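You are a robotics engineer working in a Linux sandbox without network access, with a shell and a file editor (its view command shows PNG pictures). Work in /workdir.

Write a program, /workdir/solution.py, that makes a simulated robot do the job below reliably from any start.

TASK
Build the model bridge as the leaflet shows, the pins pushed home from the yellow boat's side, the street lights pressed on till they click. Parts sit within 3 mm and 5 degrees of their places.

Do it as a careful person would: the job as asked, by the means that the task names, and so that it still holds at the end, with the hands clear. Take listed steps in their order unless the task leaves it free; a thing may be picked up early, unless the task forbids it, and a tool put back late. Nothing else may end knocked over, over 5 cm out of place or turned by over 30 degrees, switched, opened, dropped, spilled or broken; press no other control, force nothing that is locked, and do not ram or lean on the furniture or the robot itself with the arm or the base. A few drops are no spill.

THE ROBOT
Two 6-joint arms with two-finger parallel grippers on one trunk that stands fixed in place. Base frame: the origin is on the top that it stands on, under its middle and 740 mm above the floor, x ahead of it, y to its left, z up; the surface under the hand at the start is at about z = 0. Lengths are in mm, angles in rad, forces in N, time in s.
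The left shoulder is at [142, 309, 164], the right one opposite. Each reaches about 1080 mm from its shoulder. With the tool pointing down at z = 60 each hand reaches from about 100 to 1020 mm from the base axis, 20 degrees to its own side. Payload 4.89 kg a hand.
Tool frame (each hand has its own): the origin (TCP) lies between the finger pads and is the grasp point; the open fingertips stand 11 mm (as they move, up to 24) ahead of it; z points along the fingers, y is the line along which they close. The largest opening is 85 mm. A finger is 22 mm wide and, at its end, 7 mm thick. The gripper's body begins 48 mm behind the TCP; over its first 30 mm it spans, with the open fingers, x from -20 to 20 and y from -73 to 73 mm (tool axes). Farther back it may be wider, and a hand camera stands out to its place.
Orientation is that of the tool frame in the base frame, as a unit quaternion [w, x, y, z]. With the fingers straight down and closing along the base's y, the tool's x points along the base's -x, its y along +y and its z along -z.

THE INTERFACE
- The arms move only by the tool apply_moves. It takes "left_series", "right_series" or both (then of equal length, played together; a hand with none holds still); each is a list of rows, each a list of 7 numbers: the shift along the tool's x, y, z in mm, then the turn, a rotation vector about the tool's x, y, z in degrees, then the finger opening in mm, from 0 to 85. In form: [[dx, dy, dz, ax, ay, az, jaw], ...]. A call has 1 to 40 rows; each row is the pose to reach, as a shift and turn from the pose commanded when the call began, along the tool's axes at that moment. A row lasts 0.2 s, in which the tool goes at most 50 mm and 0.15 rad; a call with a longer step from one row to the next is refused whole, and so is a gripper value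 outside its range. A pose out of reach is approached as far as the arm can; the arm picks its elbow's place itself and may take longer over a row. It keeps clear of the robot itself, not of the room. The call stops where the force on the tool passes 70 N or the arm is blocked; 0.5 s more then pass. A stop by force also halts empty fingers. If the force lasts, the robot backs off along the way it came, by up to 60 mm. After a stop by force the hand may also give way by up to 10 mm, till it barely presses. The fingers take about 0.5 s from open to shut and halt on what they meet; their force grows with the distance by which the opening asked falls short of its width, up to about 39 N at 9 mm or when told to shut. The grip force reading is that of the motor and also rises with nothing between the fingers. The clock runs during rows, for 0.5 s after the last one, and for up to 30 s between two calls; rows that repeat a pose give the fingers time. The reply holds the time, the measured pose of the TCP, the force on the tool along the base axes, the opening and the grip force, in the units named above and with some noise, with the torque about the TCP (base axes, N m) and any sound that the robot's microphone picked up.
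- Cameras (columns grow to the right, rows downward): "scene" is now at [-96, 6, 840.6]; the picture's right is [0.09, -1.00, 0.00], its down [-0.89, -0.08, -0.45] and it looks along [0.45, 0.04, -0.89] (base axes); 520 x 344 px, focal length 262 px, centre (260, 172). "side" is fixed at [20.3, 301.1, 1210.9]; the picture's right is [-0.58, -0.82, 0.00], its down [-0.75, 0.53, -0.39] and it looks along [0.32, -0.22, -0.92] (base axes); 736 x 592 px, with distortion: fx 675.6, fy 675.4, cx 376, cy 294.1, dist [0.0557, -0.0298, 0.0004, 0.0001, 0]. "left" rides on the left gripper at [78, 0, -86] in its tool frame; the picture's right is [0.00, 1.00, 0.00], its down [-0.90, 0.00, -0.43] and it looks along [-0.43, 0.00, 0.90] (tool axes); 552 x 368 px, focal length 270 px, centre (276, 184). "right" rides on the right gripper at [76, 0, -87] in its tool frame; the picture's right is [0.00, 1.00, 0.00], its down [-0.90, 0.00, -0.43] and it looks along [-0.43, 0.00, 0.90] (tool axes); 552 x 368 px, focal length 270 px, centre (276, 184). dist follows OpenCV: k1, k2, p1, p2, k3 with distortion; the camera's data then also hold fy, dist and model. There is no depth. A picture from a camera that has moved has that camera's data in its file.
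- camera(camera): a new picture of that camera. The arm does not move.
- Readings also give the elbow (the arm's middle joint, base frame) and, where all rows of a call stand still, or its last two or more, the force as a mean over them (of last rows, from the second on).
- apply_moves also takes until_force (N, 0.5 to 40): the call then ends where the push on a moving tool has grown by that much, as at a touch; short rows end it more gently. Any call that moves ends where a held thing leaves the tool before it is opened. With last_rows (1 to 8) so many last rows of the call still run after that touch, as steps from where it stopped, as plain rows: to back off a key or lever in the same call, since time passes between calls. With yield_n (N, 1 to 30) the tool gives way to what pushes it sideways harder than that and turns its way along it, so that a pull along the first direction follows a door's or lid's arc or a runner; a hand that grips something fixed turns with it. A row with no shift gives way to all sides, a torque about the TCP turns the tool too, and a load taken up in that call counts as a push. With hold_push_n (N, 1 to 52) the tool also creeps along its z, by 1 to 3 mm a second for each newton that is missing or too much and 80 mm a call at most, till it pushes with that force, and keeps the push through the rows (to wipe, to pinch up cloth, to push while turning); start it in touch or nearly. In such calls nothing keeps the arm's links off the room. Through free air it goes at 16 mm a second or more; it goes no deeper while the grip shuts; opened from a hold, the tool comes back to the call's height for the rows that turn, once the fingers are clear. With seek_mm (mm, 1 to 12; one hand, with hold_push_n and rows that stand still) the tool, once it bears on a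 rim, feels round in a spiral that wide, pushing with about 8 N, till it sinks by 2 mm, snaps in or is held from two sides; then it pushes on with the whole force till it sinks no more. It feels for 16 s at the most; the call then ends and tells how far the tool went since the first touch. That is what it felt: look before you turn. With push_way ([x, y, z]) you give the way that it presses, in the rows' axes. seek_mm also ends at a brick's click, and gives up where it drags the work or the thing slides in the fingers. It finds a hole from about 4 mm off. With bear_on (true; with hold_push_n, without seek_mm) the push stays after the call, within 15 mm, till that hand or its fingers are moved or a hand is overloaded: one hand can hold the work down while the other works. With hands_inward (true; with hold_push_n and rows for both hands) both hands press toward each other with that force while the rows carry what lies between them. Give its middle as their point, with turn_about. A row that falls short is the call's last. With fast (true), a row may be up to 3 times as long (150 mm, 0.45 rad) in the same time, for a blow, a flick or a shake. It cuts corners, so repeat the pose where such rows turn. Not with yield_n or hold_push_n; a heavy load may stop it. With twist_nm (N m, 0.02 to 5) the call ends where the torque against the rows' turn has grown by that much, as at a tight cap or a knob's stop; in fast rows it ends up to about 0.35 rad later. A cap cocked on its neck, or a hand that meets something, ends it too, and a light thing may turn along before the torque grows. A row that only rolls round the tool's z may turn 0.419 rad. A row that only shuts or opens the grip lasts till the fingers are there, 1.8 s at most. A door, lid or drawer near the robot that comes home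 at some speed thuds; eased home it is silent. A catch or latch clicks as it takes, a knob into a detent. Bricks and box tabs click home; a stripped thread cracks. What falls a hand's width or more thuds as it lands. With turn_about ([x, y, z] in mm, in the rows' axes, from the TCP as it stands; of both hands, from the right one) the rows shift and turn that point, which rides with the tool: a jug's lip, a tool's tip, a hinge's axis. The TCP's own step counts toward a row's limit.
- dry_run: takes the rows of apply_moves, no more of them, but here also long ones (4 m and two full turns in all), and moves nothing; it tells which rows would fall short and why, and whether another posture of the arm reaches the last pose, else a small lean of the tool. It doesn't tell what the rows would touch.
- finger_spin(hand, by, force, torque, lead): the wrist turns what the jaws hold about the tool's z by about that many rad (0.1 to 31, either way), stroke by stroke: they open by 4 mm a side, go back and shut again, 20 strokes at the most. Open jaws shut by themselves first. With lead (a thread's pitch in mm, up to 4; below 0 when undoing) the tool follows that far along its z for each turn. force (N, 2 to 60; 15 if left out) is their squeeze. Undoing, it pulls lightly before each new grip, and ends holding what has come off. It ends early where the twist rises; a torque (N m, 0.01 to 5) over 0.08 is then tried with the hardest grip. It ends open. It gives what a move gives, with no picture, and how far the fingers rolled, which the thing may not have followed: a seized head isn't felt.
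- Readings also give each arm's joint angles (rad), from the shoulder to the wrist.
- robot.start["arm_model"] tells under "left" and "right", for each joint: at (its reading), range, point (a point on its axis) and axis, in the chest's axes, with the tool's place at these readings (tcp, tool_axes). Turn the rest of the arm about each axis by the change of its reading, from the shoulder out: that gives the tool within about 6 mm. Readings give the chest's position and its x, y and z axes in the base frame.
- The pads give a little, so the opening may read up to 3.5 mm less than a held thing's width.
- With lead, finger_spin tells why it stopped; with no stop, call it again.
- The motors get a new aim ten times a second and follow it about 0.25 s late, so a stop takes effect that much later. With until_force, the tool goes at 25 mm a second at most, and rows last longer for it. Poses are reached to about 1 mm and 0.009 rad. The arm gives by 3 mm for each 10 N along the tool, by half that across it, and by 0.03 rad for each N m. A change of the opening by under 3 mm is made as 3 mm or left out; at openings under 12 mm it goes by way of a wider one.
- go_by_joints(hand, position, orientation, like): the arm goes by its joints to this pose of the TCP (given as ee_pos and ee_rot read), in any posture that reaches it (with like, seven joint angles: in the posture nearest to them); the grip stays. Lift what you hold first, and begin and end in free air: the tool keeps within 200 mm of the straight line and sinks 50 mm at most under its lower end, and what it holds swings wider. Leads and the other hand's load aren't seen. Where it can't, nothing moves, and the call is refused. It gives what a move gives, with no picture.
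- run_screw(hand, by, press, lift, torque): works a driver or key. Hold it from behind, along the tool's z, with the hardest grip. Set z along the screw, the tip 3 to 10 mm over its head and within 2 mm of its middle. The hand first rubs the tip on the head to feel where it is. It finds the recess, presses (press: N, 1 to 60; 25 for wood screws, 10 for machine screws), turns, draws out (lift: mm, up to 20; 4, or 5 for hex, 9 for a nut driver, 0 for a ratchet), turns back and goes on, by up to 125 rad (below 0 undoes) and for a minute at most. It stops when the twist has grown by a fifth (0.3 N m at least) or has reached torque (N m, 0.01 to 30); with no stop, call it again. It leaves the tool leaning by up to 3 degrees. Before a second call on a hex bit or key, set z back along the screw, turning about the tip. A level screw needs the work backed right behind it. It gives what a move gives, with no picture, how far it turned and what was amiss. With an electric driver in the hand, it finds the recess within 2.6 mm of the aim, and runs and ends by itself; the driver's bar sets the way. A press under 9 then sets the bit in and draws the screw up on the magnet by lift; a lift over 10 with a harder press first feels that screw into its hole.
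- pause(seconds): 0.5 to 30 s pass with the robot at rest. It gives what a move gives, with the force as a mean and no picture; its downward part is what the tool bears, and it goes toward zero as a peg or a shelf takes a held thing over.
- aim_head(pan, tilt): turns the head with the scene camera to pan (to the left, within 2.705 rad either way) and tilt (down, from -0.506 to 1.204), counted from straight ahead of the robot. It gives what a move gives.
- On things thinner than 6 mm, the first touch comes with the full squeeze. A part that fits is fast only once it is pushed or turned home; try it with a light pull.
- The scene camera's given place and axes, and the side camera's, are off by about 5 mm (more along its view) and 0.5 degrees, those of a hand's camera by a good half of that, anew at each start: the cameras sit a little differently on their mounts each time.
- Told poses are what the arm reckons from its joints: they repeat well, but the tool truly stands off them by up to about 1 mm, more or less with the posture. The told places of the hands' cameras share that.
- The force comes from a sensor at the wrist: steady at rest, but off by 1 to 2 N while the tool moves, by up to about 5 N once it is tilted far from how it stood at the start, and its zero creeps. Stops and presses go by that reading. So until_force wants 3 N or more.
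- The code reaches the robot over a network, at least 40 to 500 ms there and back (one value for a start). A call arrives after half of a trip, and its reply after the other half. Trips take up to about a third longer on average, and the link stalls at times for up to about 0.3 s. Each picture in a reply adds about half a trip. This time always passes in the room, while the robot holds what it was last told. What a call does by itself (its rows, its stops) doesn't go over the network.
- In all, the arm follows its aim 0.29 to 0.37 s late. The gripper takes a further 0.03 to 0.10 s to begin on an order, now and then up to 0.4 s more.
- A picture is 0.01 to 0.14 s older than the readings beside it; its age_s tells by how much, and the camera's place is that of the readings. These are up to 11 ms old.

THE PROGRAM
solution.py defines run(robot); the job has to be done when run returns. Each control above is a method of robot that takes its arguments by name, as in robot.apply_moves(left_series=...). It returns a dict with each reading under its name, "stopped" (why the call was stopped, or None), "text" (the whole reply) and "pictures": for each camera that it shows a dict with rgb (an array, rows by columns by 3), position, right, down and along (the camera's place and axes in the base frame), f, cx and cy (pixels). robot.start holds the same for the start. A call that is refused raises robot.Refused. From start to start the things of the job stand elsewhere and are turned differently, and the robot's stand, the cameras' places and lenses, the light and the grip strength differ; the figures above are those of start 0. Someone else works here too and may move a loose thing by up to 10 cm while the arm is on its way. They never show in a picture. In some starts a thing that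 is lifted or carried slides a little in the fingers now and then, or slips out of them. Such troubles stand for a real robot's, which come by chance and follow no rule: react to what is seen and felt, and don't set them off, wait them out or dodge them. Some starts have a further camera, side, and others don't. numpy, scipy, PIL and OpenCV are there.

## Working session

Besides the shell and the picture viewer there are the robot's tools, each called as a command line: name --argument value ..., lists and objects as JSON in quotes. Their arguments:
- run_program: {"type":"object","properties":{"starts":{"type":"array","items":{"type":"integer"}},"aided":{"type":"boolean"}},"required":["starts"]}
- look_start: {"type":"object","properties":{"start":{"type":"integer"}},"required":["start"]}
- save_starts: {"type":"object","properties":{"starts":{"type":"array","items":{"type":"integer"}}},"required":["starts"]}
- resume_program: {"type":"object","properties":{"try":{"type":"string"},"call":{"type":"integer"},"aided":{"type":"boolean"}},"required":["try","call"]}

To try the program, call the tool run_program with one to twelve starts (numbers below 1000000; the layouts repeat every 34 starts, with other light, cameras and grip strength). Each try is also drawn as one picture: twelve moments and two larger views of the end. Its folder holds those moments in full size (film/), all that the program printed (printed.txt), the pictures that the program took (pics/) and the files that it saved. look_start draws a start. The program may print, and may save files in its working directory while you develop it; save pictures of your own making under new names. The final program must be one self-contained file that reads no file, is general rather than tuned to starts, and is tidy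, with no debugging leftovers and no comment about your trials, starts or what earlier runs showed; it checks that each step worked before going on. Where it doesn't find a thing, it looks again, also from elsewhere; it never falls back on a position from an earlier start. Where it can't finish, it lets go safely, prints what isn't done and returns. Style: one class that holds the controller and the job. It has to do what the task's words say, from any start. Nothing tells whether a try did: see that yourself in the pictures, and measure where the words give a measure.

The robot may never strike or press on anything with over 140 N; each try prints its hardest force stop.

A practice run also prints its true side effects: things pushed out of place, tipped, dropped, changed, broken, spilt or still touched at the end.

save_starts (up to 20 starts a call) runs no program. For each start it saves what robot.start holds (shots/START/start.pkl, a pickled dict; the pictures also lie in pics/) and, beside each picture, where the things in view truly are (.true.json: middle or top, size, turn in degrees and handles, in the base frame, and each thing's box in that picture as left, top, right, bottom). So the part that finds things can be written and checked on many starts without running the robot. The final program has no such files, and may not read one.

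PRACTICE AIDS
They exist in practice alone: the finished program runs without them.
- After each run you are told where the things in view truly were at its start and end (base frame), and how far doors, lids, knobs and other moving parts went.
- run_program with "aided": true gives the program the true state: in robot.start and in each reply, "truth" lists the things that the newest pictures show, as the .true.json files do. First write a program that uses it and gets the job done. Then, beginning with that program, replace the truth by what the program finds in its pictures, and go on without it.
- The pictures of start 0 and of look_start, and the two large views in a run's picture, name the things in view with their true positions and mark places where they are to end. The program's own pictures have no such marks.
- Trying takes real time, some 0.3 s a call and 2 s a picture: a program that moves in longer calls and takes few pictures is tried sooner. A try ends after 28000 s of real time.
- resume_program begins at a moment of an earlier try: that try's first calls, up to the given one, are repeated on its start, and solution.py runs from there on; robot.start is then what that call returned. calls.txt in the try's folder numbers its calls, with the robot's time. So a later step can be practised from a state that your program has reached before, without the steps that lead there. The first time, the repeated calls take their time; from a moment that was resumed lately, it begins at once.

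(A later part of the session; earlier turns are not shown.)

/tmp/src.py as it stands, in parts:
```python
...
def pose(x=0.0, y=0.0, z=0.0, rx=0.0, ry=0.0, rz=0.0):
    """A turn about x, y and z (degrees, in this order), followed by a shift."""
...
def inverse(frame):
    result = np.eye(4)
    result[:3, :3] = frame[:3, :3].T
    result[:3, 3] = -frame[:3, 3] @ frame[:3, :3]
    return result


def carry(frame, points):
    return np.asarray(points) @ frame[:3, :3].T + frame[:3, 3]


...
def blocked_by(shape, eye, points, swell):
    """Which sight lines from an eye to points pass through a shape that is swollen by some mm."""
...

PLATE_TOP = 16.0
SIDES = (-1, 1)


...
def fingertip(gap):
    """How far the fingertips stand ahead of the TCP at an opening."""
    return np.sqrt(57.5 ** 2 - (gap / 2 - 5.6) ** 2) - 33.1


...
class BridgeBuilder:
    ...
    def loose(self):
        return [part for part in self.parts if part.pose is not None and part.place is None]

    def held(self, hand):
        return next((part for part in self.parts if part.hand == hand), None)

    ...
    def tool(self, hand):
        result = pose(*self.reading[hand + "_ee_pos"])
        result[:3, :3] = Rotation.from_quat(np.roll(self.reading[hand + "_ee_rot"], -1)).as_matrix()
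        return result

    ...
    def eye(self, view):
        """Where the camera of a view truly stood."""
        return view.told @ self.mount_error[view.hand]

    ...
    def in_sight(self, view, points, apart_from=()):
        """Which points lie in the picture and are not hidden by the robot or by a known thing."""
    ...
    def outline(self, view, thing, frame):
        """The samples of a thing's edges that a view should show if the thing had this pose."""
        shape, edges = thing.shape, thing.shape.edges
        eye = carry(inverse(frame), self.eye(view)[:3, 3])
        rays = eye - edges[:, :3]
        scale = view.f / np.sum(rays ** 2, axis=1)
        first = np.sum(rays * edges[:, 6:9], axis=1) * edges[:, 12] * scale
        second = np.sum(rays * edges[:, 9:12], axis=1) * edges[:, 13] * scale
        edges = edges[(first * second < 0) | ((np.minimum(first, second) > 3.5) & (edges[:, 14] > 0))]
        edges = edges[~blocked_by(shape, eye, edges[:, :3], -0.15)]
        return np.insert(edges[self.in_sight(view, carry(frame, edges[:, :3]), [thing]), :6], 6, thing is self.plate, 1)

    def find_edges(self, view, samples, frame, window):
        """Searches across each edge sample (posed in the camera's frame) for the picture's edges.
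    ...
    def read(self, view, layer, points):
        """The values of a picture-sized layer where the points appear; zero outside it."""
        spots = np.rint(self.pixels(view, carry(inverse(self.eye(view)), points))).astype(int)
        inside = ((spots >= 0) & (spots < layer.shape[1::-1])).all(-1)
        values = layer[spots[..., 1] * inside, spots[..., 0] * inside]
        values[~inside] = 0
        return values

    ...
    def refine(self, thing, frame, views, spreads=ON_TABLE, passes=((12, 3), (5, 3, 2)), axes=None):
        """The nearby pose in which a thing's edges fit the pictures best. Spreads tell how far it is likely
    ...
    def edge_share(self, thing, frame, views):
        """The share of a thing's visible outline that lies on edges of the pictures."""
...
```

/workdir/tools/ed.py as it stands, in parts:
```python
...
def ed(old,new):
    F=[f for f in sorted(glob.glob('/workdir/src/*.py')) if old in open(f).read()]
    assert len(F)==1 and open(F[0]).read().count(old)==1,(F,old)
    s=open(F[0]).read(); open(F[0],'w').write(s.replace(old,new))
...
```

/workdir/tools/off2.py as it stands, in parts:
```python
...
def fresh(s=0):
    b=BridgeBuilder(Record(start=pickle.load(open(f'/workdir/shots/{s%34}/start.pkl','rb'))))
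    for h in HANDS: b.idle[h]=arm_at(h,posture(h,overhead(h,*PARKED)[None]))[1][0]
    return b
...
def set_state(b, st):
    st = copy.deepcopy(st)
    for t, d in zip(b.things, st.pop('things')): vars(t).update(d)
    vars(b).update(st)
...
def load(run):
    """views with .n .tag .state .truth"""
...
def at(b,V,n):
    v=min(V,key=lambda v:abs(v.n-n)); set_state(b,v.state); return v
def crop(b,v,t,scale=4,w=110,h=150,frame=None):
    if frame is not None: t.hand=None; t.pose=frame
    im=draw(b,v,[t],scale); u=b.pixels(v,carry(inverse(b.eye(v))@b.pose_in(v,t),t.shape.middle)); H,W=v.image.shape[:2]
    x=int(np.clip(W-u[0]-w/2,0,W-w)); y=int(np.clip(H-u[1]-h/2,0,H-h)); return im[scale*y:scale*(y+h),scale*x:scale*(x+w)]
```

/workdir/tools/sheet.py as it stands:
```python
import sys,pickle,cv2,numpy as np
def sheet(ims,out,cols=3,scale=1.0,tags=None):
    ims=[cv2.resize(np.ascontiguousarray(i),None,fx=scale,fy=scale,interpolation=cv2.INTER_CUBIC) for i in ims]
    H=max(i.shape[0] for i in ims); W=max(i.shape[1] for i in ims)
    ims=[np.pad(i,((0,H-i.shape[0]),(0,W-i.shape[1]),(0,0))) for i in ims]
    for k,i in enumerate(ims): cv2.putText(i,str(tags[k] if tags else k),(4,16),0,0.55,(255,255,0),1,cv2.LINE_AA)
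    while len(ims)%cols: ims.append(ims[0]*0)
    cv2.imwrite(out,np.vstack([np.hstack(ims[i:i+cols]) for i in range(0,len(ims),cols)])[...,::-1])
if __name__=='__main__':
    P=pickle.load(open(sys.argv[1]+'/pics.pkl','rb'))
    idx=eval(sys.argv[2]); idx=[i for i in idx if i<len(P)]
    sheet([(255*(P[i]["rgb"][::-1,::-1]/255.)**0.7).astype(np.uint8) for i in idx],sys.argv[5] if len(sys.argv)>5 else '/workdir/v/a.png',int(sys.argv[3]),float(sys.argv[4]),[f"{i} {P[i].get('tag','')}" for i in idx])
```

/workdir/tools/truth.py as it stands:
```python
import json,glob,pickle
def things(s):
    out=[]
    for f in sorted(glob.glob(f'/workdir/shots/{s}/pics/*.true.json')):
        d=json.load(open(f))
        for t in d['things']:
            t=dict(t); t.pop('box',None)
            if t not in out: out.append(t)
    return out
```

```bash
cd /workdir && cat mk.py tools/ed.py tools/off2.py tools/show.sh tools/t_plan.py tools/fitmodel.py; ls runs
```

```text
# python mk.py final | dev [stop=N] [resume=runs/xxx:call]
import sys,glob,pickle,base64
src=''.join(open(f).read() for f in sorted(glob.glob('/workdir/src/[a-y]_*.py')))
if sys.argv[1]!='final':
    d=open('/workdir/src/z_dev.py').read(); o=dict(a.split('=') for a in sys.argv[2:])
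    if 'stop' in o: d=d.replace('STOP_AFTER = None','STOP_AFTER = '+o['stop'])
    if 'resume' in o:
        run,n=o['resume'].split(':'); st=pickle.load(open(run+'/log.pkl','rb'))['marks'][int(n)]
        d=d.replace('RESUME = None','RESUME = '+repr(base64.b64encode(pickle.dumps(st))))
    src+=d
    if 'extra' in o: src+=open(o['extra']).read()
compile(src,'solution.py','exec'); open('/workdir/solution.py','w').write(src); print(src.count('\n'),'lines')
import glob
def ed(old,new):
    F=[f for f in sorted(glob.glob('/workdir/src/*.py')) if old in open(f).read()]
    assert len(F)==1 and open(F[0]).read().count(old)==1,(F,old)
    s=open(F[0]).read(); open(F[0],'w').write(s.replace(old,new))
def put(new,name=None):
    """replace a whole def (method or function) by name"""
    import re
    new=new.strip('\n')+'\n' if new else ''; name=name or re.search(r'def (\w+)',new).group(1); n=0
    for f in sorted(glob.glob('/workdir/src/[a-y]_*.py')):
        s=open(f).read(); m=re.search(r'^(?: *@.*\n)?( *)def '+name+r'\(.*\n(?:(?:\n*\1 .*\n))*',s,re.M)
        if m: open(f,'w').write(s[:m.start()]+new+s[m.end()+(not new):]); n+=1
    assert n==1,(name,n)
# offline harness
import sys,pickle,time,glob; sys.path.insert(0,'/workdir/tools')
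src=''.join(open(f).read() for f in sorted(glob.glob('/workdir/src/[a-y]_*.py')))
open('/tmp/src.py','w').write(src); exec(compile(src,'/tmp/src.py','exec'))
from sheet import sheet
from truth import things as true_things
np.set_printoptions(suppress=True,precision=2,linewidth=200)
def true_pose(b,t):
    kind=[k for k in b.kit if k.name.split()[-1]==t['name'].split()[-1]][0]
    return kind,pose(*t['centre'],rz=t['yaw']+(-90 if kind.name=='ramp' else 90),ry=t['tilt'] if kind.name=='pin' else 0)@pose(*-kind.shape.middle)
def fresh(s=0):
    b=BridgeBuilder(Record(start=pickle.load(open(f'/workdir/shots/{s%34}/start.pkl','rb'))))
    for h in HANDS: b.idle[h]=arm_at(h,posture(h,overhead(h,*PARKED)[None]))[1][0]
    return b
def load_old(run):
    P=pickle.load(open(run+'/pics.pkl','rb')); b=fresh(); V=[]
    for p in P:
        h=p['hand']
        if h not in HANDS: continue
        T=np.eye(4); T[:3,:3]=Rotation.from_matrix(np.stack([p['right'],p['down'],p['along']],1)).as_matrix(); T[:3,3]=p['position']
        W=np.eye(4); W[:3,3],W[:3,:3]=p['tcp']; b.mounts[h].append(inverse(W)@T)
        V.append(Record(hand=h,rgb=p['rgb'],image=p['rgb'].astype(np.float32),told=T,tool=W,gap=p['gap'],f=p['f'],centre=np.array([p['cx'],p['cy']])-.5,colours=None,balls=np.vstack([HEAD_POST,b.idle[HANDS[h=='left']],arm_at(h,posture(h,W[None]))[1][0,:FOREARM_BALLS]])))
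    return b,V
def draw(b,v,things=None,scale=2):
    im=cv2.resize((255*(v.image/255.)**0.7).astype(np.uint8),None,fx=scale,fy=scale,interpolation=cv2.INTER_CUBIC)
    for t in things or b.known():
        T=b.pose_in(v,t); s=b.outline(v,t,T)
        for u in b.pixels(v,carry(inverse(b.eye(v))@T,s[:,:3])): cv2.circle(im,tuple((((u+.5)*scale-.5)*16).astype(int)),12 if scale>1 else 5,(0,255,255),-1,cv2.LINE_AA,4)
    return im[::-1,::-1]
def layout(s):
    SC=pickle.load(open('/workdir/scenery.pkl','rb'))
    b=fresh(s); b.plate.pose,b.leaflet.pose,b.cradle.pose=SC[s]; p=b.plate.pose[:3,3]; b.table=((-40,p[0]+472),(p[1]-600,p[1]+600))
    for t in true_things(s):
        k,T=true_pose(b,t); part=[x for x in b.parts if x.kind is k and x.pose is None]
        if part and not any(np.linalg.norm((x.pose-T)[:3,3])<5 for x in b.known()): part[0].pose=T
    for x in b.known():
        if x.kind.name=='pin': x.pose[2,3]=8.94 if x.pose[2,3]<11 else 12.97
    R=[x.pose for x in b.known() if x.kind.name=='truss']
    if len(R)==2: b.rack.pose=R[0]@pose((inverse(R[0])@R[1])[0,3]/2,0,-8)
    return b

def plot(b,k=.55):
    im=np.full((int(900*k),int(1500*k),3),225,np.uint8); px=lambda p:(np.c_[750-p[:,1],820-p[:,0]]*k).astype(np.int32)
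    C=dict(print=(90,140,220),grey=(130,130,130),black=(20,20,20),red=(220,0,0),yellow=(240,200,0),white=(255,255,255),green=(0,120,0),paper=(190,190,200))
    for t in b.known():
        for c,p in t.shape.pieces: cv2.fillConvexPoly(im,cv2.convexHull(px(carry(t.pose,p))),C.get(c,(200,150,90)))
    for c,r in (((60,420),60),((60,-420),60),((0,0),55)): cv2.circle(im,tuple(map(int,px(np.array([c]))[0])),int(r*k),(60,60,60),2)
    return im

import copy
def set_state(b, st):
    st = copy.deepcopy(st)
    for t, d in zip(b.things, st.pop('things')): vars(t).update(d)
    vars(b).update(st)
def small(T): return f"{T[:3,3].round(1)}{np.degrees(turn_of(T)).round(2)}"
def load(run):
    """views with .n .tag .state .truth"""
    run=run if run.startswith('runs') else glob.glob('runs/'+run)[0]
    L=pickle.load(open(run+'/log.pkl','rb')); b=fresh(); V=[]
    F=[f for f in sorted(glob.glob(run+'/pics/*.png'),key=lambda f:int(f.split('/')[-1].split('_')[0])) if not f.split('/')[-1].startswith('000')]
    for (n,tag,v,st,tr),f in zip(L['views'],F):
        assert v['hand'] in f
        V.append(Record(**v,n=n,tag=tag,state=st,truth=tr,file=f,image=cv2.imread(f)[...,::-1].astype(np.float32)))
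    b.L=L; return b,V
def at(b,V,n):
    v=min(V,key=lambda v:abs(v.n-n)); set_state(b,v.state); return v
def crop(b,v,t,scale=4,w=110,h=150,frame=None):
    if frame is not None: t.hand=None; t.pose=frame
    im=draw(b,v,[t],scale); u=b.pixels(v,carry(inverse(b.eye(v))@b.pose_in(v,t),t.shape.middle)); H,W=v.image.shape[:2]
    x=int(np.clip(W-u[0]-w/2,0,W-w)); y=int(np.clip(H-u[1]-h/2,0,H-h)); return im[scale*y:scale*(y+h),scale*x:scale*(x+w)]
show () 
{ 
    awk -v a=$2 -v b=$3 '{n=substr($1,2)+0; if(n>=a&&n<=b) print}' runs/$1/printed.txt | sed -E 's/ t[0-9]+ c[0-9]+//; s/  +/ /g; s/\[ /[/g; s/ \]/]/g; s/-0\. /0 /g; s/true-est/e/' | cut -c1-150
}
exec(open('tools/off2.py').read())
import json
SC=pickle.load(open('scenery.pkl','rb'))
for s in eval(sys.argv[1]):
    b=layout(s)
    out=[]; t0=time.time(); last=None
    for kind in b.kit:
        while True:
            parts=[x for x in b.known() if x.kind is kind and x.place is None]
            if not parts: break
            j=b.next_job(parts)
            if j is None: out.append(f'NOPLAN {kind.name} {parts[0].pose[:2,3].round()}'); parts[0].place=b.free_places(kind)[0]; parts[0].pose=b.plate.pose@parts[0].place; continue
            h=j.hand; S=j.part.pose@j.grasp; E=j.goal@j.grasp; note=''
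            if last!=h: b.aim[h]=overhead(h,*PARKED)
            last=h
            try:
                b.reading[h+'_finger_gap']=j.opening; b.route(h,S@pose(z=-HOVER),j.opening)
                b.aim[h]=pose(z=LIFT)@S; j.part.hand=h; j.part.grasp=j.grasp; b.reading[h+'_finger_gap']=j.width; note='c'
                b.route(h,pose(*-kind.way*(kind.lead+18))@E if j.place is not None else pose(z=25)@E,None); note='' if j.place is not None else f'DETOUR{E[:2,3].round()}'
            except RuntimeError: note='NOROUTE'+note
            lean=np.degrees(np.arccos(min(1,-S[2,2])))
            if note or min(j.room)<2.5 or lean>36 or len(sys.argv)>2: out.append(f'{kind.name[-5:]} {h[0]} {S[:2,3].round()} lean{lean:.0f} room{np.round(j.room)} {note}')
            j.part.hand=None; j.part.pose=j.goal; j.part.place=j.place; b.aim[h]=E@pose(z=-60)
    print(s,len(b.known())-4,f'{time.time()-t0:.0f}s',' | '.join(out),flush=True)
# joint fit of print vertices + pad edges over several runs
exec(open('tools/off2.py').read())
from scipy.optimize import least_squares
import scipy.sparse as sp
NAMES='W L b1 b2 b3 m1 m2 m3 hx0 hx1 hy0 hy1 hy2 hy3 cx cy0 cy1 h t s w px top'.split()
P0=np.array([73.3,218.3,105.1,113.9,100.8,118.2,127,114,-56.9,-70.6,49.2,35.1,-30.9,-49.1,-46.6,22.1,-17.6,42.6,11,1.3,7.3,11,37.5])
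def paths(P):
    W,L,b1,b2,b3,m1,m2,m3,hx0,hx1,hy0,hy1,hy2,hy3,cx,cy0,cy1,h,t,s,w,px,top=P
    bank=np.array([(W,b1),(0,b2),(-W,b3)]); me=np.array([(36,L),(W,L),(W,m1),(0,m2),(-W,m3),(-W,L),(-36,L)])
    hull=[(hx0,cy0),(hx0,hy0),(hx1,hy1),(hx1,hy2),(hx0,hy3),(hx0,cy1)]; cab=[(hx0,cy1),(cx,cy1),(cx,cy0),(hx0,cy0)]
    A=[m[:2] for p in [bank,-bank,me,-me,hull,cab,[bank[0],-bank[2]],[bank[2],(-W,45)],[-bank[0],(-W,-45)]] for m in stroke(p,2,16)]
    B=[]
    for k in (-1,1): B+=[((-px,k*h,t-top),(-px,k*h,t-2)),((-px+2,k*h,t),(px-2,k*h,t)),((px,k*(h+s),t-top+1),(px,k*(h+s),t-2)),((px,k*(h+w),t-top+1),(px,k*(h+w),t-13)),((px,k*(h+2),t-top),(px,k*(h+6.5),t-top))]
    return np.array(A),np.array(B)
def sample(S,n): 
    i=np.repeat(np.arange(len(S)),n); u=np.concatenate([(np.arange(k)+.5)/k for k in n]); return S[i,0]+u[:,None]*(S[i,1]-S[i,0]),unit(S[i,1]-S[i,0])
A0,B0=paths(P0); NA=np.maximum(1,np.linalg.norm(A0[:,1]-A0[:,0],axis=1)//5).astype(int); NB=np.maximum(1,np.linalg.norm(B0[:,1]-B0[:,0],axis=1)//2).astype(int)
def pts(P):
    A,B=paths(P); return sample(A,NA),sample(B,NB)
RUNS=[]
for r in sys.argv[1:]:
    if '009' in r:
        b,V=load_old(r)
        for h in HANDS: b.learn_wood([v for v in V if v.hand==h])
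        b.find_table(V); b.plate.pose=b.search(b.plate,V)[1]; b.calibrate(V)
    else:
        b,V=load(r); first=min([v.n for v in V if any(t['hand'] for t in v.state['things'][9:12])]+[9999]); V=[v for v in V if v.n<=first]; set_state(b,[v for v in V if v.tag!='survey'][0].state)
    R=Record(b=b,V=V,plate=b.plate.pose.copy(),me=dict(b.mount_error)); RUNS.append(R)
    for v in V:
        if getattr(v,'tag','survey')!='survey': set_state(b,v.state)
        v.vis=b.in_sight(v,carry(R.plate,pts(P0)[0][0]),[b.plate])
nP=len(P0); off=nP
for R in RUNS:
    R.o=off; off+=15
    for v in R.V: v.o=off; off+=6
sig=np.r_[[1.]*17,[.3,.3,1,1,.3,1],np.concatenate([np.r_[[10,10,.05]+[3,3,4,.006,.006,.006]*2,([.3]*3+[.0007]*3)*len(R.V)] for R in RUNS])]
x=np.zeros(off)
def frames(x,R,v):
    c=x[R.o:R.o+15]; eye=v.told@R.me[v.hand]@twist(c[3+6*HANDS.index(v.hand):])
    return inverse(eye@twist(x[v.o:v.o+6]))@R.plate@twist([*c[:2],0,0,0,c[2]]), inverse(eye)@v.told@inverse(np.mean(R.b.mounts[v.hand],0))
for window in (5,3,2,2):
    (pa,da),(pb,db)=pts(P0+x[:nP]); N=np.diag(1/sig**2); g=x/sig**2; res=[[],[]]
    dP=[pts(P0+x[:nP]+1e-3*e) for e in np.eye(nP)]
    for R in RUNS:
        for v in R.V:
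            for k,(p,d,m) in enumerate(((pa,da,v.vis),(pb,db,np.full(len(pb),v.gap>84.5)))):
                if m.sum()<4: continue
                F=frames(x,R,v)[k]; e=R.b.find_edges(v,np.c_[p,d,np.full(len(p),(1-k)*(window>3))][m],F,window)
                f=lambda F,p:np.sum((R.b.pixels(v,carry(F,p[m]))-e.spots)*e.across,1); r=f(F,p)
                idx=np.r_[R.o:R.o+15,v.o:v.o+6]; J=[(f(F,q[k][0])-r)/1e-3 for q in dP]
                for i in idx: y=x.copy(); y[i]+=1e-3*sig[i]; J.append((f(frames(y,R,v)[k],p)-r)/(1e-3*sig[i]))
                J=np.array(J).T; idx=np.r_[0:nP,idx]; w=e.weight/(1+(r/(window/3))**2)**2
                N[np.ix_(idx,idx)]+=J.T@(J*w[:,None]); g[idx]+=J.T@(w*r); res[k]+=list(abs(r[e.weight>.5]))
    x-=np.linalg.solve(N,g); print(window,[np.median(r).round(2) for r in res])
print(dict(zip(NAMES,(P0+x[:nP]).round(2).tolist())))
for R in RUNS: print([small(R.me[h]@twist(x[R.o+3+6*i:])) for i,h in enumerate(HANDS)], np.array([x[v.o:v.o+6] for v in R.V]).std(0)*[1,1,1,57,57,57])
003_start0
004_start0
005_start0
006_start0
007_start0
008_start0
009_start0
009_start14
009_start25
009_start31
010_start1
010_start27
011_start0
012_start1
012_start14
012_start17
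012_start2
012_start27
012_start3
012_start31
012_start8
```

```bash
cd /workdir && source tools/show.sh; show 012_start3 0 2000 | awk '/JOB ramp/{f=1} f' | head -120
```

```text
[456] JOB ramp right from [474.8 -15.7 0.][0. 0. -108.5] to place[0 -162. 16.][0. 0. 180.] grasp [0 -12. 31.][180. 0. 90.] room [30. 4.]
[470] picked True moved [0.2 -0.7 0.][0. 0. -0.] e [1. 0.6 0.] yaw -0.5 tilt 0 gap 50.2
[474] grip [-0.2 0.4 -1.7][-0.9 -0.1 -0.2] e [0.8 0.1 0.9] yaw -0.1 tilt 0 fits 0.64
[474] bridge [0.3 0.5 -0.][0. 0. -0.8]
[478] feel short -0.3 F [0.2 0.8 -0.1]
[479] grip [0. 0. -0.][0. 0 -0.] e [0.7 0.3 1.6] yaw -0.4 tilt 1 fits 0.66
[479] bridge [-0.1 -0.1 -0.1][0. 0. -0.]
[482] bridge [-2.2 0.2 -0.1][0. 0. 0.1]
[482] sits True ramp [-1.2 -0.7 -0.][0 0 -0.] 0.63 e [2.4 0.2 0.] yaw -0.3 tilt 0
[483] JOB ramp right from [535.4 -242.7 0.][0. 0. -12.8] to place[0. 162. 16.][0. 0. 0.] grasp [0. -8.2 33.2][-180. -15. -90.] room [3. 4.]
[495] picked True moved [0.4 -0.2 0.][0. 0. 0.6] e [0.3 1. 0.] yaw 0.2 tilt 0 gap 50.2
[499] grip [0.4 1. -2.][0.4 0. -0.2] e [-0.1 -0.3 1.8] yaw 0.5 tilt 1 fits 0.77
[499] bridge [2. -0.7 -0.1][0. 0. -0.1]
[506] feel short 47.0 F [-0.3 5.5 2.7]
[508] grip [0.2 -0.6 0.1][-3.7 0 -0.3] e [0.7 0.6 2.2] yaw 0.2 tilt 4 fits 0.76
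[508] bridge [-1.6 -0.3 -0.1][0. 0. 0.1]
[513] feel short 49.8 F [0. 3.5 1.9]
[515] grip [0 0. -0.][0. 0. -0.1] e [0.4 -0.2 1.7] yaw -0.4 tilt 0 fits 0.76
[515] bridge [0.1 0 -0.1][0. 0. 0.]
[520] feel short 53.6 F [-0.8 4.8 2.7]
[522] grip [0 0. -0.][0. 0. -0.] e [0.7 -0.3 1.7] yaw -0.2 tilt 0 fits 0.78
[522] bridge [-0.2 0.1 -0.1][0. 0. -0.]
[529] feel short 49.9 F [-0.8 5.1 2.1]
[531] grip [0 -0.3 -0.5][-1.8 -0.1 -0.1] e [0.4 -0.8 2.] yaw -0.5 tilt 2 fits 0.78
[531] bridge [-0.1 0.1 -0.1][0. 0. -0.]
[536] feel short 50.3 F [0.2 2.8 2.2]
[538] grip [0 0 0.][0. 0. -0.] e [0 -0.5 2.2] yaw -0.5 tilt 1 fits 0.8
[538] bridge [0.1 -0.2 -0.1][0. 0. 0.]
[543] feel short 50.1 F [-0.1 4.5 1.9]
[545] grip [0 0 0.][0. 0. -0.] e [0.5 0.1 2.2] yaw -0.4 tilt 0 fits 0.79
[545] bridge [0.1 0.1 -0.1][0. 0. -0.]
[549] feel short 53.0 F [-0.6 4.6 2.3]
[551] grip [0 0. -0.][0. 0. -0.] e [0.6 -0.7 2.6] yaw -0.4 tilt 0 fits 0.8
[551] bridge [0.1 -0.2 -0.1][0. 0. 0.]
[556] feel short 50.3 F [-0.8 4.6 3.9]
[558] grip [0 0 -0.][0 0. -0.] e [0.9 -0.2 2.3] yaw 0.5 tilt 1 fits 0.8
[558] bridge [-0.2 0.1 -0.1][0. 0. -0.]
[563] feel short 52.9 F [-0.1 4.1 2.8]
[565] grip [0 0. 0.][0. 0. -0.] e [-0.2 0.3 2.4] yaw 0.5 tilt 1 fits 0.8
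[565] bridge [0.3 -0.1 -0.1][0. 0. -0.]
[570] feel short 48.3 F [-0.2 4.7 2.7]
[572] grip [0 0 0.][0. 0. -0.] e [0.3 -0.5 2.3] yaw 0.5 tilt 1 fits 0.78
[572] bridge [-0.3 0 -0.1][0. 0. 0.]
[579] feel short 45.8 F [-0.8 4.7 2.8]
[584] grip [0.1 -1.2 -0.8][-8.9 -0.2 -0.2] e [0.1 -0.4 2.3] yaw -0.0 tilt 8 fits 0.83
[588] feel short -1.4 F [0.1 0.2 -0.8]
Setback: the ramp did not go into its place.
[590] JOB ramp left from [150.1 -121.3 0.][0. 0. 0.] to place[0. 162. 16.][0. 0. 0.] grasp [0 -12. 31.][180. 0. 90.] room [30. 4.]
[608] picked True moved [0 -1.3 0.][0. 0. 0.] e [-0.1 0.7 0.] yaw -0.0 tilt 0 gap 50.2
[612] grip [0.1 -0.1 -0.][0. 0 -0.] e [0.3 0.5 0.6] yaw 0.0 tilt 0 fits 0.64
[612] bridge [0.9 -0.9 0.1][0. 0. -0.1]
[617] feel short 31.7 F [-0.1 6.1 5.3]
[619] grip [0.3 -4. -3.8][-27.8 -0.1 -0.2] e [-0.1 0.3 2.5] yaw -0.4 tilt 27 fits 0.46
[619] bridge [-0.2 0 0.1][0. 0. -0.]
[623] grip [0. 0 0.][0. 0. -0.] e [0.9 -1.2 1.5] yaw -0.0 tilt 1 fits 0.77
[627] feel short -0.9 F [-0.1 0.1 1.8]
Setback: the ramp has slid too far in the fingers.
[629] JOB ramp left from [150.2 -121.8 0.][0. 0. 0.] to place[0. 162. 16.][0. 0. 0.] grasp [0 -12. 31.][180. 0. 90.] room [30. 4.]
[641] picked True moved [-0.2 -1.2 0.][0. 0. -0.2] e [0. 1.1 0.] yaw 0.2 tilt 0 gap 50.2
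[645] grip [0.1 -0.1 -0.][0 0 -0.] e [0.1 0.4 0.2] yaw -0.3 tilt 0 fits 0.64
[645] bridge [0. 0.2 0.1][0. 0. 0.]
[650] feel short 31.3 F [-0.4 7.3 8.8]
[652] grip [0.3 -4.4 -2.5][-27. -0.1 -0.1] e [-0.4 0.8 0.2] yaw -0.7 tilt 27 fits 0.43
[652] bridge [-0.1 -0.5 0.1][0. 0. -0.]
[656] grip [0.1 0.1 0.][0 0 -0.1] e [-0.4 -0.3 0.9] yaw 0.1 tilt 0 fits 0.77
[659] feel short -0.6 F [0.2 0.1 2.3]
Setback: the ramp has slid too far in the fingers.
[661] JOB ramp left from [149.7 -122.6 0.][0. 0. 0.] to place[0. 162. 16.][0. 0. 0.] grasp [0 -12. 31.][180. 0. 90.] room [30. 4.]
[673] picked True moved [-0.1 -0.4 0.][0. 0. 0.1] e [0.4 1. 0.] yaw -0.1 tilt 0 gap 50.2
[677] grip [0. -0.2 -0.][0 0. -0.] e [0 0.4 -0.1] yaw -0.3 tilt 1 fits 0.62
[677] bridge [0.1 0.1 0.1][0. 0. 0.]
[682] feel short 44.8 F [0.4 0.5 4.7]
[684] grip [0. -0.1 -0.][0 0 -0.] e [0.4 0.8 -0.1] yaw -0.2 tilt 1 fits 0.59
[684] bridge [-0.1 0. 0.1][0. 0. -0.]
[688] feel short 44.7 F [0.6 0.7 5.1]
[690] grip [0 0 -0.][0 0 -0.] e [0.4 0.6 -0.4] yaw -0.2 tilt 1 fits 0.57
[690] bridge [-0.2 0.1 0.1][0. 0. -0.]
[695] feel short 44.7 F [0.6 0.6 4.6]
[697] grip [0 0. -0.][0 0 -0.] e [0.2 0.8 0.4] yaw -0.2 tilt 1 fits 0.57
[697] bridge [0.2 0 0.1][0. 0. 0.]
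[702] feel short 44.6 F [-0.1 0.7 4.8]
[704] grip [0 0 -0.][0 0. -0.] e [-0.6 1. -0.4] yaw 0.4 tilt 1 fits 0.55
[704] bridge [0.3 0. 0.1][0. 0. -0.]
[708] feel short 45.1 F [0.8 0.4 5.1]
[710] grip [0. 0 -0.][0 0. 0.] e [-0.5 0.9 -0.5] yaw -0.3 tilt 1 fits 0.57
[710] bridge [-0.1 -0.1 0.1][0. 0. 0.]
[713] feel short 44.5 F [-0.3 0.7 4.7]
[715] grip [0 0. -0.][0 0 0.] e [0.2 0.8 0.6] yaw -0.3 tilt 1 fits 0.54
[715] bridge [0. 0. 0.1][0. 0. 0.]
[720] feel short 44.9 F [0.4 0.5 5.2]
[722] grip [0. 0 -0.][0 0. 0.] e [-0.1 1.2 -0.1] yaw 0.6 tilt 1 fits 0.54
[722] bridge [0.1 0 0.1][0. 0. -0.1]
[727] feel short 44.5 F [1.2 0.9 5.6]
[729] grip [0.2 -0.2 -0.7][-1.8 -0.1 -0.2] e [-0.5 0.5 0.7] yaw 0.7 tilt 1 fits 0.6
[729] bridge [-0.2 0.2 0.1][0. 0. 0.]
[731] feel short -0.1 F [0.5 0.3 0.1]
[732] grip [0 0.1 0.][0. 0 0.] e [0. 0.4 0.9] yaw 0.8 tilt 1 fits 0.53
[732] bridge [0.3 0.1 0.1][0. 0. -0.]
[735] bridge [-0.2 -0.3 0.1][0. 0. -0.]
[735] sits True ramp [0.9 -0.2 -0.][0 0. 0.1] 0.67 e [1.2 -0.3 0.] yaw 0.7 tilt 0
[736] JOB street light left from [352.1 471.6 0.][0. 0. -99.9] to place[57. 172. 16.][0. 0. -30.] grasp [0. 9.5 28.9][-180. -35. -90.] room [8. 3.]
[749] picked True moved [-0.1 -1.2 0.][0. 0. 0.] e [1.1 0.1 0.] yaw 34.9 tilt 0 gap 20.8
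[752] grip [0.1 8.8 3.3][5.8 0.2 -0.1] e [-1.5 -3.3 -2.9] yaw 35.1 tilt 1 fits 0.52
[752] bridge [-0.7 0.6 -0.1][0. 0. -0.]
[755] FIND AGAIN [('street light', array([376.9, 292.3, 48.7]))]
[763] search street light 0.31 [382.8 284.9 0.][0. 0. -172.6]
[802] search street light 0.0 False
Setback: the street light has slid too far in the fingers.
[804] END
 
```

View /workdir/start0/pics/000_side.png

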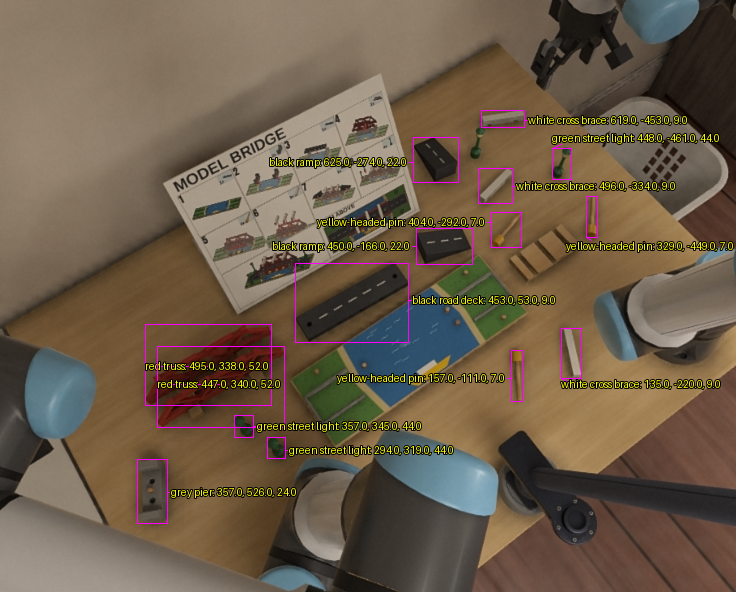

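```bash
cd /workdir && source tools/show.sh; show 012_start3 0 2000 | awk '/JOB pin/{f=1} /JOB brace/{f=0} f' | head -44; cat > /tmp/a.py <<'E'
exec(open('tools/off2.py').read())
b,V=load('runs/012_start3')
seen=set()
for v in V:
    for t in v.truth:
        if t['name'] not in seen: seen.add(t['name']); print({k:x for k,x in t.items() if k!='box'})
E
python /tmp/a.py
```

```text
[187] JOB pin right from [498.9 -377.4 8.9][0. 4.1 -117.1] to place[-33.6 -46. 51.][0. 0. 0.] grasp [-19.1 0. 18.8][180. 11. 180.] room [11. 4.]
[203] picked True moved [-0.3 0.4 -0.][0. 0. -0.4] e [0.9 -0.3 -0.] yaw -0.5 tilt 4 gap 18.2
[207] grip [4.7 -0.5 -2.8][-0.1 -1.7 -0.3] e [-3.9 0.5 2.2] yaw 0.0 tilt 2 fits 0.61
[207] bridge [-0.4 0. -0.1][0. 0. 0.]
[209] feel short 65.5 F [0.6 -0.4 0.1]
[211] grip [-0.1 0 -0.][0 0. -0.] e [-3.1 0.3 2.6] yaw 0.1 tilt 3 fits 0.68
[211] bridge [-0.5 -0.2 -0.1][0. 0. -0.]
[215] feel short 66.1 F [0.3 -0.5 -0.4]
[217] grip [0 0 -0.][0 0.1 -0.] e [-3.5 0.2 2.3] yaw -0.5 tilt 3 fits 0.72
[217] bridge [0.7 0.1 -0.1][0. 0. -0.]
[220] feel short 65.5 F [0.4 -0.5 -0.1]
[222] grip [0. 0 0.][0 -0.1 -0.] e [-3.4 0.3 2.6] yaw 0.0 tilt 3 fits 0.75
[222] bridge [-0.2 0 -0.1][0. 0. 0.]
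[226] feel short 65.0 F [0.3 -0.6 -0.1]
[228] grip [0 0 -0.][0 0. -0.] e [-3.4 0.8 2.7] yaw 0.1 tilt 3 fits 0.75
[228] bridge [0.1 0.1 -0.1][0. 0. 0.]
[232] feel short 65.6 F [0.5 -0.7 -0.3]
[234] grip [0 0. -0.][0. 0. 0.] e [-4.1 0.9 2.1] yaw 0.1 tilt 3 fits 0.73
[234] bridge [0.4 -0.3 -0.1][0. 0. 0.1]
[238] feel short 66.2 F [-0.3 -0.8 -0.3]
[240] grip [0 0 -0.][0 0. -0.] e [-4.1 0.9 2.2] yaw 0.1 tilt 3 fits 0.71
[240] bridge [0.5 0.1 -0.1][0. 0. 0.1]
[244] feel short 66.2 F [0.8 -0.7 -0.4]
[246] grip [0. 0. -0.][0. 0. 0.] e [-3.9 0.5 2.5] yaw 0.0 tilt 3 fits 0.71
[246] bridge [0.1 -0.1 -0.1][0. 0. -0.]
[250] feel short 65.8 F [0. -0.9 -0.7]
[252] grip [0 0. -0.][0. 0.1 0.] e [-3.7 1. 2.6] yaw 0.6 tilt 3 fits 0.71
[252] bridge [-0.1 0.2 -0.1][0. 0. 0.]
[256] feel short 65.5 F [0. -0.4 -0.3]
[258] grip [0.1 0 0.][0 -0.1 -0.] e [-4. 1. 2.6] yaw 0.6 tilt 3 fits 0.72
[258] bridge [0.6 0.1 -0.1][0. 0. 0.]
[262] feel short 67.5 F [0.2 -0.4 -0.2]
[264] grip [0 0 0.][0 -0.1 -0.] e [-3.7 1.1 2.7] yaw 0.2 tilt 3 fits 0.73
[264] bridge [0.6 -0.5 -0.1][0. 0. 0.1]
[269] feel short -1.8 F [0.2 -0.8 -0.8]
[270] grip [-0.3 0 -0.1][0 0. 0.] e [-3.7 1.3 2.6] yaw 0.7 tilt 3 fits 0.68
[270] bridge [0.3 0.1 -0.1][0. 0. -0.]
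[273] bridge [-0.1 0. -0.1][0. 0. 0.]
[273] sits True pin [-2. -0.2 -0.][0. 0. -0.] 0.72 e [-2.1 1.1 0.] yaw -0.2 tilt 0
[274] JOB pin right from [386.4 -366.2 8.9][0. 4.1 -83.3] to place[-33.6 0. 51.][0. 0. 0.] grasp [-19.1 0. 18.8][180. 11. 180.] room [7. 4.]
[287] picked True moved [0 -0.3 -0.][0 0 0.] e [0.8 -0.5 -0.] yaw 0.3 tilt 4 gap 17.5
[291] grip [5. -0.2 -2.2][-0.1 -1.5 -0.2] e [-3.6 0.2 2.2] yaw -0.1 tilt 6 fits 0.71
[291] bridge [-0.2 0 -0.1][0. 0. 0.]
[295] feel short 65.2 F [0.3 -1. -1.]
{'name': 'grey pier', 'centre': [620.0, 444.0, 24.0], 'size': [32.0, 94.0, 48.0], 'yaw': 174.0, 'tilt': 0, 'foot_top_z': [0.0, 48.0]}
{'name': 'black road deck', 'centre': [469.0, 167.0, 9.0], 'size': [222.0, 50.0, 18.0], 'yaw': -89.0, 'tilt': 0, 'foot_top_z': [0.0, 18.0]}
{'name': 'red truss', 'centre': [475.0, 436.0, 52.0], 'size': [248.0, 8.0, 88.0], 'yaw': -86.0, 'tilt': 0, 'foot_top_z': [8.0, 96.0]}
{'name': 'yellow-headed pin', 'centre': [155.0, -190.0, 7.0], 'size': [18.0, 93.0, 18.0], 'yaw': 118.0, 'tilt': 4, 'foot_top_z': [-5.0, 19.0]}
{'name': 'white cross brace', 'centre': [130.0, -118.0, 9.0], 'size': [14.0, 90.0, 18.0], 'yaw': 65.0, 'tilt': 0, 'foot_top_z': [0.0, 18.0]}
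{'name': 'black ramp', 'centre': [475.0, -15.0, 22.0], 'size': [100.0, 50.0, 44.0], 'yaw': -19.0, 'tilt': 0, 'foot_top_z': [0.0, 44.0]}
{'name': 'green street light', 'centre': [352.0, 472.0, 44.0], 'size': [21.0, 21.0, 88.0], 'yaw': 115.0, 'tilt': 0, 'foot_top_z': [0.0, 88.0]}
```

```bash
cd /workdir && cat > /tmp/a.py <<'E'
exec(open('tools/off2.py').read())
b,V=load('runs/012_start3')
ims=[]
for n in (207,752):
    v=at(b,V,n); p=b.held(v.hand); ims.append(crop(b,v,p,scale=5,w=80,h=140))
v=at(b,V,203); 
v=[v for v in V if v.tag=='pick' and v.n<203][-1]; set_state(b,v.state); p=min(b.loose(),key=lambda t:np.linalg.norm(t.pose[:2,3]-(498.9,-377.4))); p.pose=b.refine(p,p.pose,[v]); ims.append(crop(b,v,p,scale=7,w=50,h=100))
cv2.imwrite('/tmp/a.png',np.hstack(ims)[...,::-1])
E
python /tmp/a.py
```

```text
(no output)
```

View /tmp/a.png

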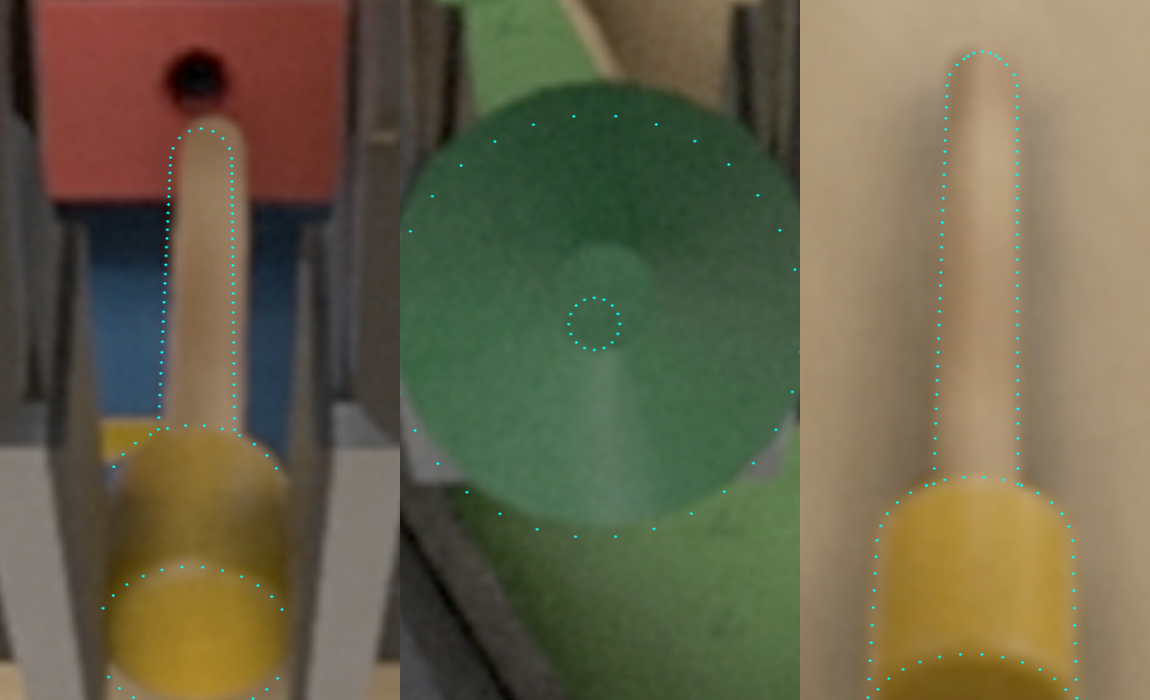

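```bash
cd /workdir && cat > /tmp/a.py <<'E'
exec(open('tools/off2.py').read())
for r in sorted(glob.glob('runs/012_*')):
    b,V=load(r); last=None; out=[]
    for v in V:
        set_state(b,v.state); p=b.held(v.hand)
        if p is None: last=None; continue
        if last is None: g=p.grasp
        T=v.tool@inverse(g); c=carry(T,p.shape.middle)
        L=[t for t in v.truth if t['name'].split()[-1]==p.kind.name.split()[-1]]
        if L:
            t=min(L,key=lambda t:np.linalg.norm(t['centre']-c)); e=(t['centre']-c)@T[:3,:3]
            if last is None or np.linalg.norm(e-last)>2: out.append(f"{p.kind.name[-4:] if last is None else '>'} {e[0]:.1f},{e[1]:.1f},{e[2]:.1f} t{t['tilt']}")
            last=e
    print(r,' | '.join(out))
E
python /tmp/a.py
```

```text
runs/012_start1 pier -0.3,0.2,-0.3 t0 | pier 0.2,0.2,0.0 t1 | deck -0.1,1.2,0.1 t1 | russ -0.1,1.2,0.6 t1 | russ 0.3,1.9,0.8 t1 | pin 1.2,0.9,0.1 t8 | pin 1.2,1.2,0.3 t6 | pin -0.5,0.6,0.0 t10 | > -2.9,-0.2,0.7 t8 | pin -3.4,0.4,7.7 t13 | > -3.3,7.8,9.6 t7 | pin -3.9,-0.2,-16.3 t32 | pin 0.4,-0.2,0.8 t26
runs/012_start14 pier -0.2,-0.6,-0.5 t0
runs/012_start17 pier 0.6,0.1,0.3 t0 | pier -0.1,0.1,0.2 t0 | deck -0.6,-1.0,-0.2 t0 | russ 0.7,1.8,-0.8 t0 | russ -0.3,0.7,-0.5 t0 | pin -0.4,-0.9,0.8 t3 | pin -0.2,-0.1,-0.2 t17 | pin -0.4,0.0,-0.1 t2 | pin -0.7,0.5,0.4 t5 | pin -0.5,0.9,-0.3 t3 | race -0.6,-0.3,1.0 t1 | race -0.4,0.1,0.7 t1 | race -0.7,-0.3,0.1 t0 | ramp 0.1,0.1,-0.5 t1 | ramp -0.1,0.0,-0.4 t1 | ight -0.8,0.5,-0.5 t2 | ight -59.8,41.9,-68.1 t91
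runs/012_start2 pier -0.5,0.1,-0.3 t1 | pier -1.5,-0.2,0.5 t0 | deck -0.1,2.1,-0.4 t0 | russ -0.2,0.7,-0.3 t0 | russ -0.2,1.4,-0.5 t1 | pin 0.0,1.0,0.4 t4 | pin 1.9,0.1,0.0 t3 | pin 0.3,-0.3,0.5 t3 | > 0.1,-0.2,-1.5 t4 | pin -1.8,-0.1,-12.2 t21 | pin -2.3,0.1,0.8 t3 | race 0.7,-0.6,-0.1 t0 | race 0.4,-0.5,0.6 t1 | race 0.0,0.3,0.1 t0 | ramp 0.0,0.3,-0.7 t0 | > -0.7,6.1,-4.4 t28 | ramp 0.2,-0.0,0.0 t0 | > 0.2,4.0,-0.9 t0
runs/012_start27 pier 0.1,-1.0,0.5 t0 | pier 0.7,-0.1,0.3 t0 | deck 0.1,0.7,-0.7 t0 | russ -0.4,-0.5,0.4 t1
runs/012_start3 pier -0.6,0.2,0.1 t0 | pier -0.3,-0.5,-0.4 t0 | deck -0.2,0.3,0.4 t0 | russ -0.5,-0.3,0.4 t0 | russ 0.5,-0.4,-0.1 t0 | pin 0.7,-0.0,0.3 t2 | pin 1.3,-0.1,0.8 t6 | > 0.9,0.9,-1.5 t7 | pin -1.0,0.2,0.6 t2 | race 0.2,0.0,0.1 t0 | race -0.9,-0.7,0.9 t1 | race -0.1,-0.9,0.3 t0 | ramp -1.0,0.7,-0.8 t0 | ramp 0.3,0.5,-0.2 t1 | > 1.3,2.2,0.3 t4 | > 0.6,4.0,-1.3 t8 | ramp 0.3,0.3,0.6 t0 | > 0.3,6.4,-3.9 t27 | ramp 0.2,0.3,0.2 t0 | > -0.0,6.3,-4.7 t27 | ramp 0.0,0.2,-0.1 t1 | ight 0.6,0.8,0.1 t1
runs/012_start31 pier 0.1,0.1,-4.2 t0 | pier -0.1,-0.6,-0.1 t1 | deck -0.3,2.3,-0.2 t1 | russ -0.3,-0.2,-3.5 t0 | russ -0.2,-0.6,0.6 t0 | pin -0.0,-0.5,0.0 t5 | pin 1.2,0.1,-0.0 t11 | pin 0.2,-0.1,0.2 t2 | race 0.9,-0.1,0.4 t0 | race 0.6,-1.1,0.2 t0
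runs/012_start8 pier -0.4,1.3,0.1 t0
```

```bash
cd /workdir && cat > /tmp/e.py <<'E'
import sys; sys.path.insert(0,'/workdir/tools')
from ed import *
ed('''        edges = edges[~blocked_by(shape, eye, edges[:, :3], -0.15)]
''','''        edges = edges[~blocked_by(shape, eye, edges[:, :3], -0.15)]
        normals = edges[:, 6:9], edges[:, 9:12]
        edges[:, :3] -= BEVEL * np.add(*normals) * np.linalg.norm(np.cross(*normals), axis=1, keepdims=True) ** 2
''')
ed('PLATE_TOP = 16.0\n','PLATE_TOP = 16.0\nBEVEL = 0.3\n')
E
python /tmp/e.py; cat > tools/grips.py <<'E'
exec(open('tools/off2.py').read())
G=[]
for r in sorted(glob.glob('runs/012_*')):
    b,V=load(r); last=None
    for v in V:
        set_state(b,v.state); p=b.held(v.hand)
        if p is None: last=None; continue
        if last is None: v.run=r; v.image=v.image.astype(np.uint8); G.append(v)
        last=1
pickle.dump(G,open('/tmp/grips.pkl','wb'))
E
python tools/grips.py; cat > /tmp/a.py <<'E'
exec(open('tools/off2.py').read())
G=pickle.load(open('/tmp/grips.pkl','rb')); b=fresh()
for v in G: v.image=v.image.astype(np.float32)
for BEVEL in (0,0.3,0.6):
    R={}
    for v in G:
        set_state(b,v.state); p=b.held(v.hand)
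        pads = v.tool @ pose(z=fingertip(v.gap) - 8); T=v.tool@inverse(p.grasp)
        F=b.refine(p,T,[v],(5,0.1,5,0.002,0.1,0.002),((24,5),(8,3,2)),pads)
        c=carry(F,p.shape.middle); L=[t for t in v.truth if t['name'].split()[-1]==p.kind.name.split()[-1]]
        if not L: continue
        t=min(L,key=lambda t:np.linalg.norm(t['centre']-c))
        if t['tilt']>12: continue
        R.setdefault(p.kind.name,[]).append([*(t['centre']-c)@v.tool[:3,:3],b.edge_share(p,F,[v])])
    for k,x in R.items(): print(BEVEL,k,len(x),np.median(x,0),np.std(x,0))
E
time python /tmp/a.py
```

```text
0 pier 14 [ 0.22  0.12 -1.12  0.64] [0.39 0.38 0.5  0.08]
0 deck 6 [-0.12  0.11 -0.05  0.61] [1.45 0.24 0.34 0.07]
0 truss 11 [-0.75  0.12 -0.74  0.76] [1.05 0.34 1.49 0.05]
0 pin 17 [ 3.2   0.11 -2.73  0.71] [2.42 0.42 2.75 0.08]
0 brace 11 [-0.02  0.47 -0.12  0.85] [0.52 0.4  0.53 0.03]
0 ramp 9 [-0.11 -0.06 -0.91  0.67] [2.77 0.29 1.31 0.08]
0 street light 2 [-2.31 -0.13  2.52  0.57] [3.61 0.28 1.9  0.04]
0.3 pier 14 [-0.52  0.11  0.17  0.62] [0.47 0.38 0.51 0.08]
0.3 deck 6 [-2.06  0.08  1.22  0.6 ] [1.95 0.25 0.31 0.07]
0.3 truss 11 [-4.25  0.16  2.37  0.75] [4.38 0.34 1.75 0.07]
0.3 pin 17 [0.55 0.19 0.01 0.71] [0.85 0.43 1.04 0.07]
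0.3 brace 11 [-1.54  0.35  2.27  0.85] [0.72 0.38 0.67 0.04]
0.3 ramp 9 [-0.01  0.01  0.19  0.67] [2.5  0.27 0.92 0.06]
0.3 street light 2 [-2.68 -0.11  3.11  0.56] [3.96 0.27 2.09 0.03]
0.6 pier 14 [-1.22  0.12  2.16  0.56] [0.63 0.37 1.02 0.07]
0.6 deck 6 [-0.63  0.1   2.59  0.6 ] [4.   0.24 0.31 0.07]
0.6 truss 11 [-4.57  0.08 10.04  0.76] [4.91 0.34 2.78 0.06]
0.6 pin 17 [-1.34  0.18  2.62  0.7 ] [1.02 0.44 1.41 0.07]
0.6 brace 11 [-3.25  0.31  7.25  0.75] [1.02 0.43 2.36 0.03]
0.6 ramp 9 [-1.3   0.01  1.07  0.64] [3.58 0.29 1.2  0.07]
0.6 street light 2 [-3.17 -0.1   3.69  0.55] [4.36 0.26 2.3  0.02]
real	0m10.471s
user	0m10.438s
sys	0m0.178s
```

```bash
cd /workdir && cat > /tmp/a.py <<'E'
exec(open('tools/off2.py').read())
C=[]
for r in ('012_start3','012_start17','012_start31','012_start2'):
    b,V=load('runs/'+r)
    for v in V:
        if v.tag=='survey': continue
        set_state(b,v.state)
        for p in b.loose():
            if p.kind.name=='street light' and p.hand is None:
                e=b.eye(v)[:3,3]-carry(p.pose,p.shape.middle); d=np.linalg.norm(e)
                if d<230 and b.in_sight(v,carry(p.pose,p.shape.corners),[p]).all(): C.append((d/np.hypot(*e[:2])*d,r,v,[x is p for x in b.parts].index(True)))
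    C=sorted(C,key=lambda c:c[0])[:30]
ims=[]; U=[]
for s,r,v,i in C:
    if any(abs(s-u[0])<4 for u in U): continue
    U.append((s,r,v,i))
pickle.dump(U,open('/tmp/lamps.pkl','wb'))
for s,r,v,i in U[:3]:
    set_state(b,v.state); p=b.parts[i]; p.pose=b.refine(p,p.pose,[v],(10,10,0,0,0,0)); ims.append(crop(b,v,p,scale=3,w=130,h=190)); print(s,r,v.n)
cv2.imwrite('/tmp/a.png',np.hstack(ims)[...,::-1])
E
python /tmp/a.py
```

```text
211.33842939625148 012_start3 279
222.35571900859094 012_start3 416
239.2078340384058 012_start17 512
```

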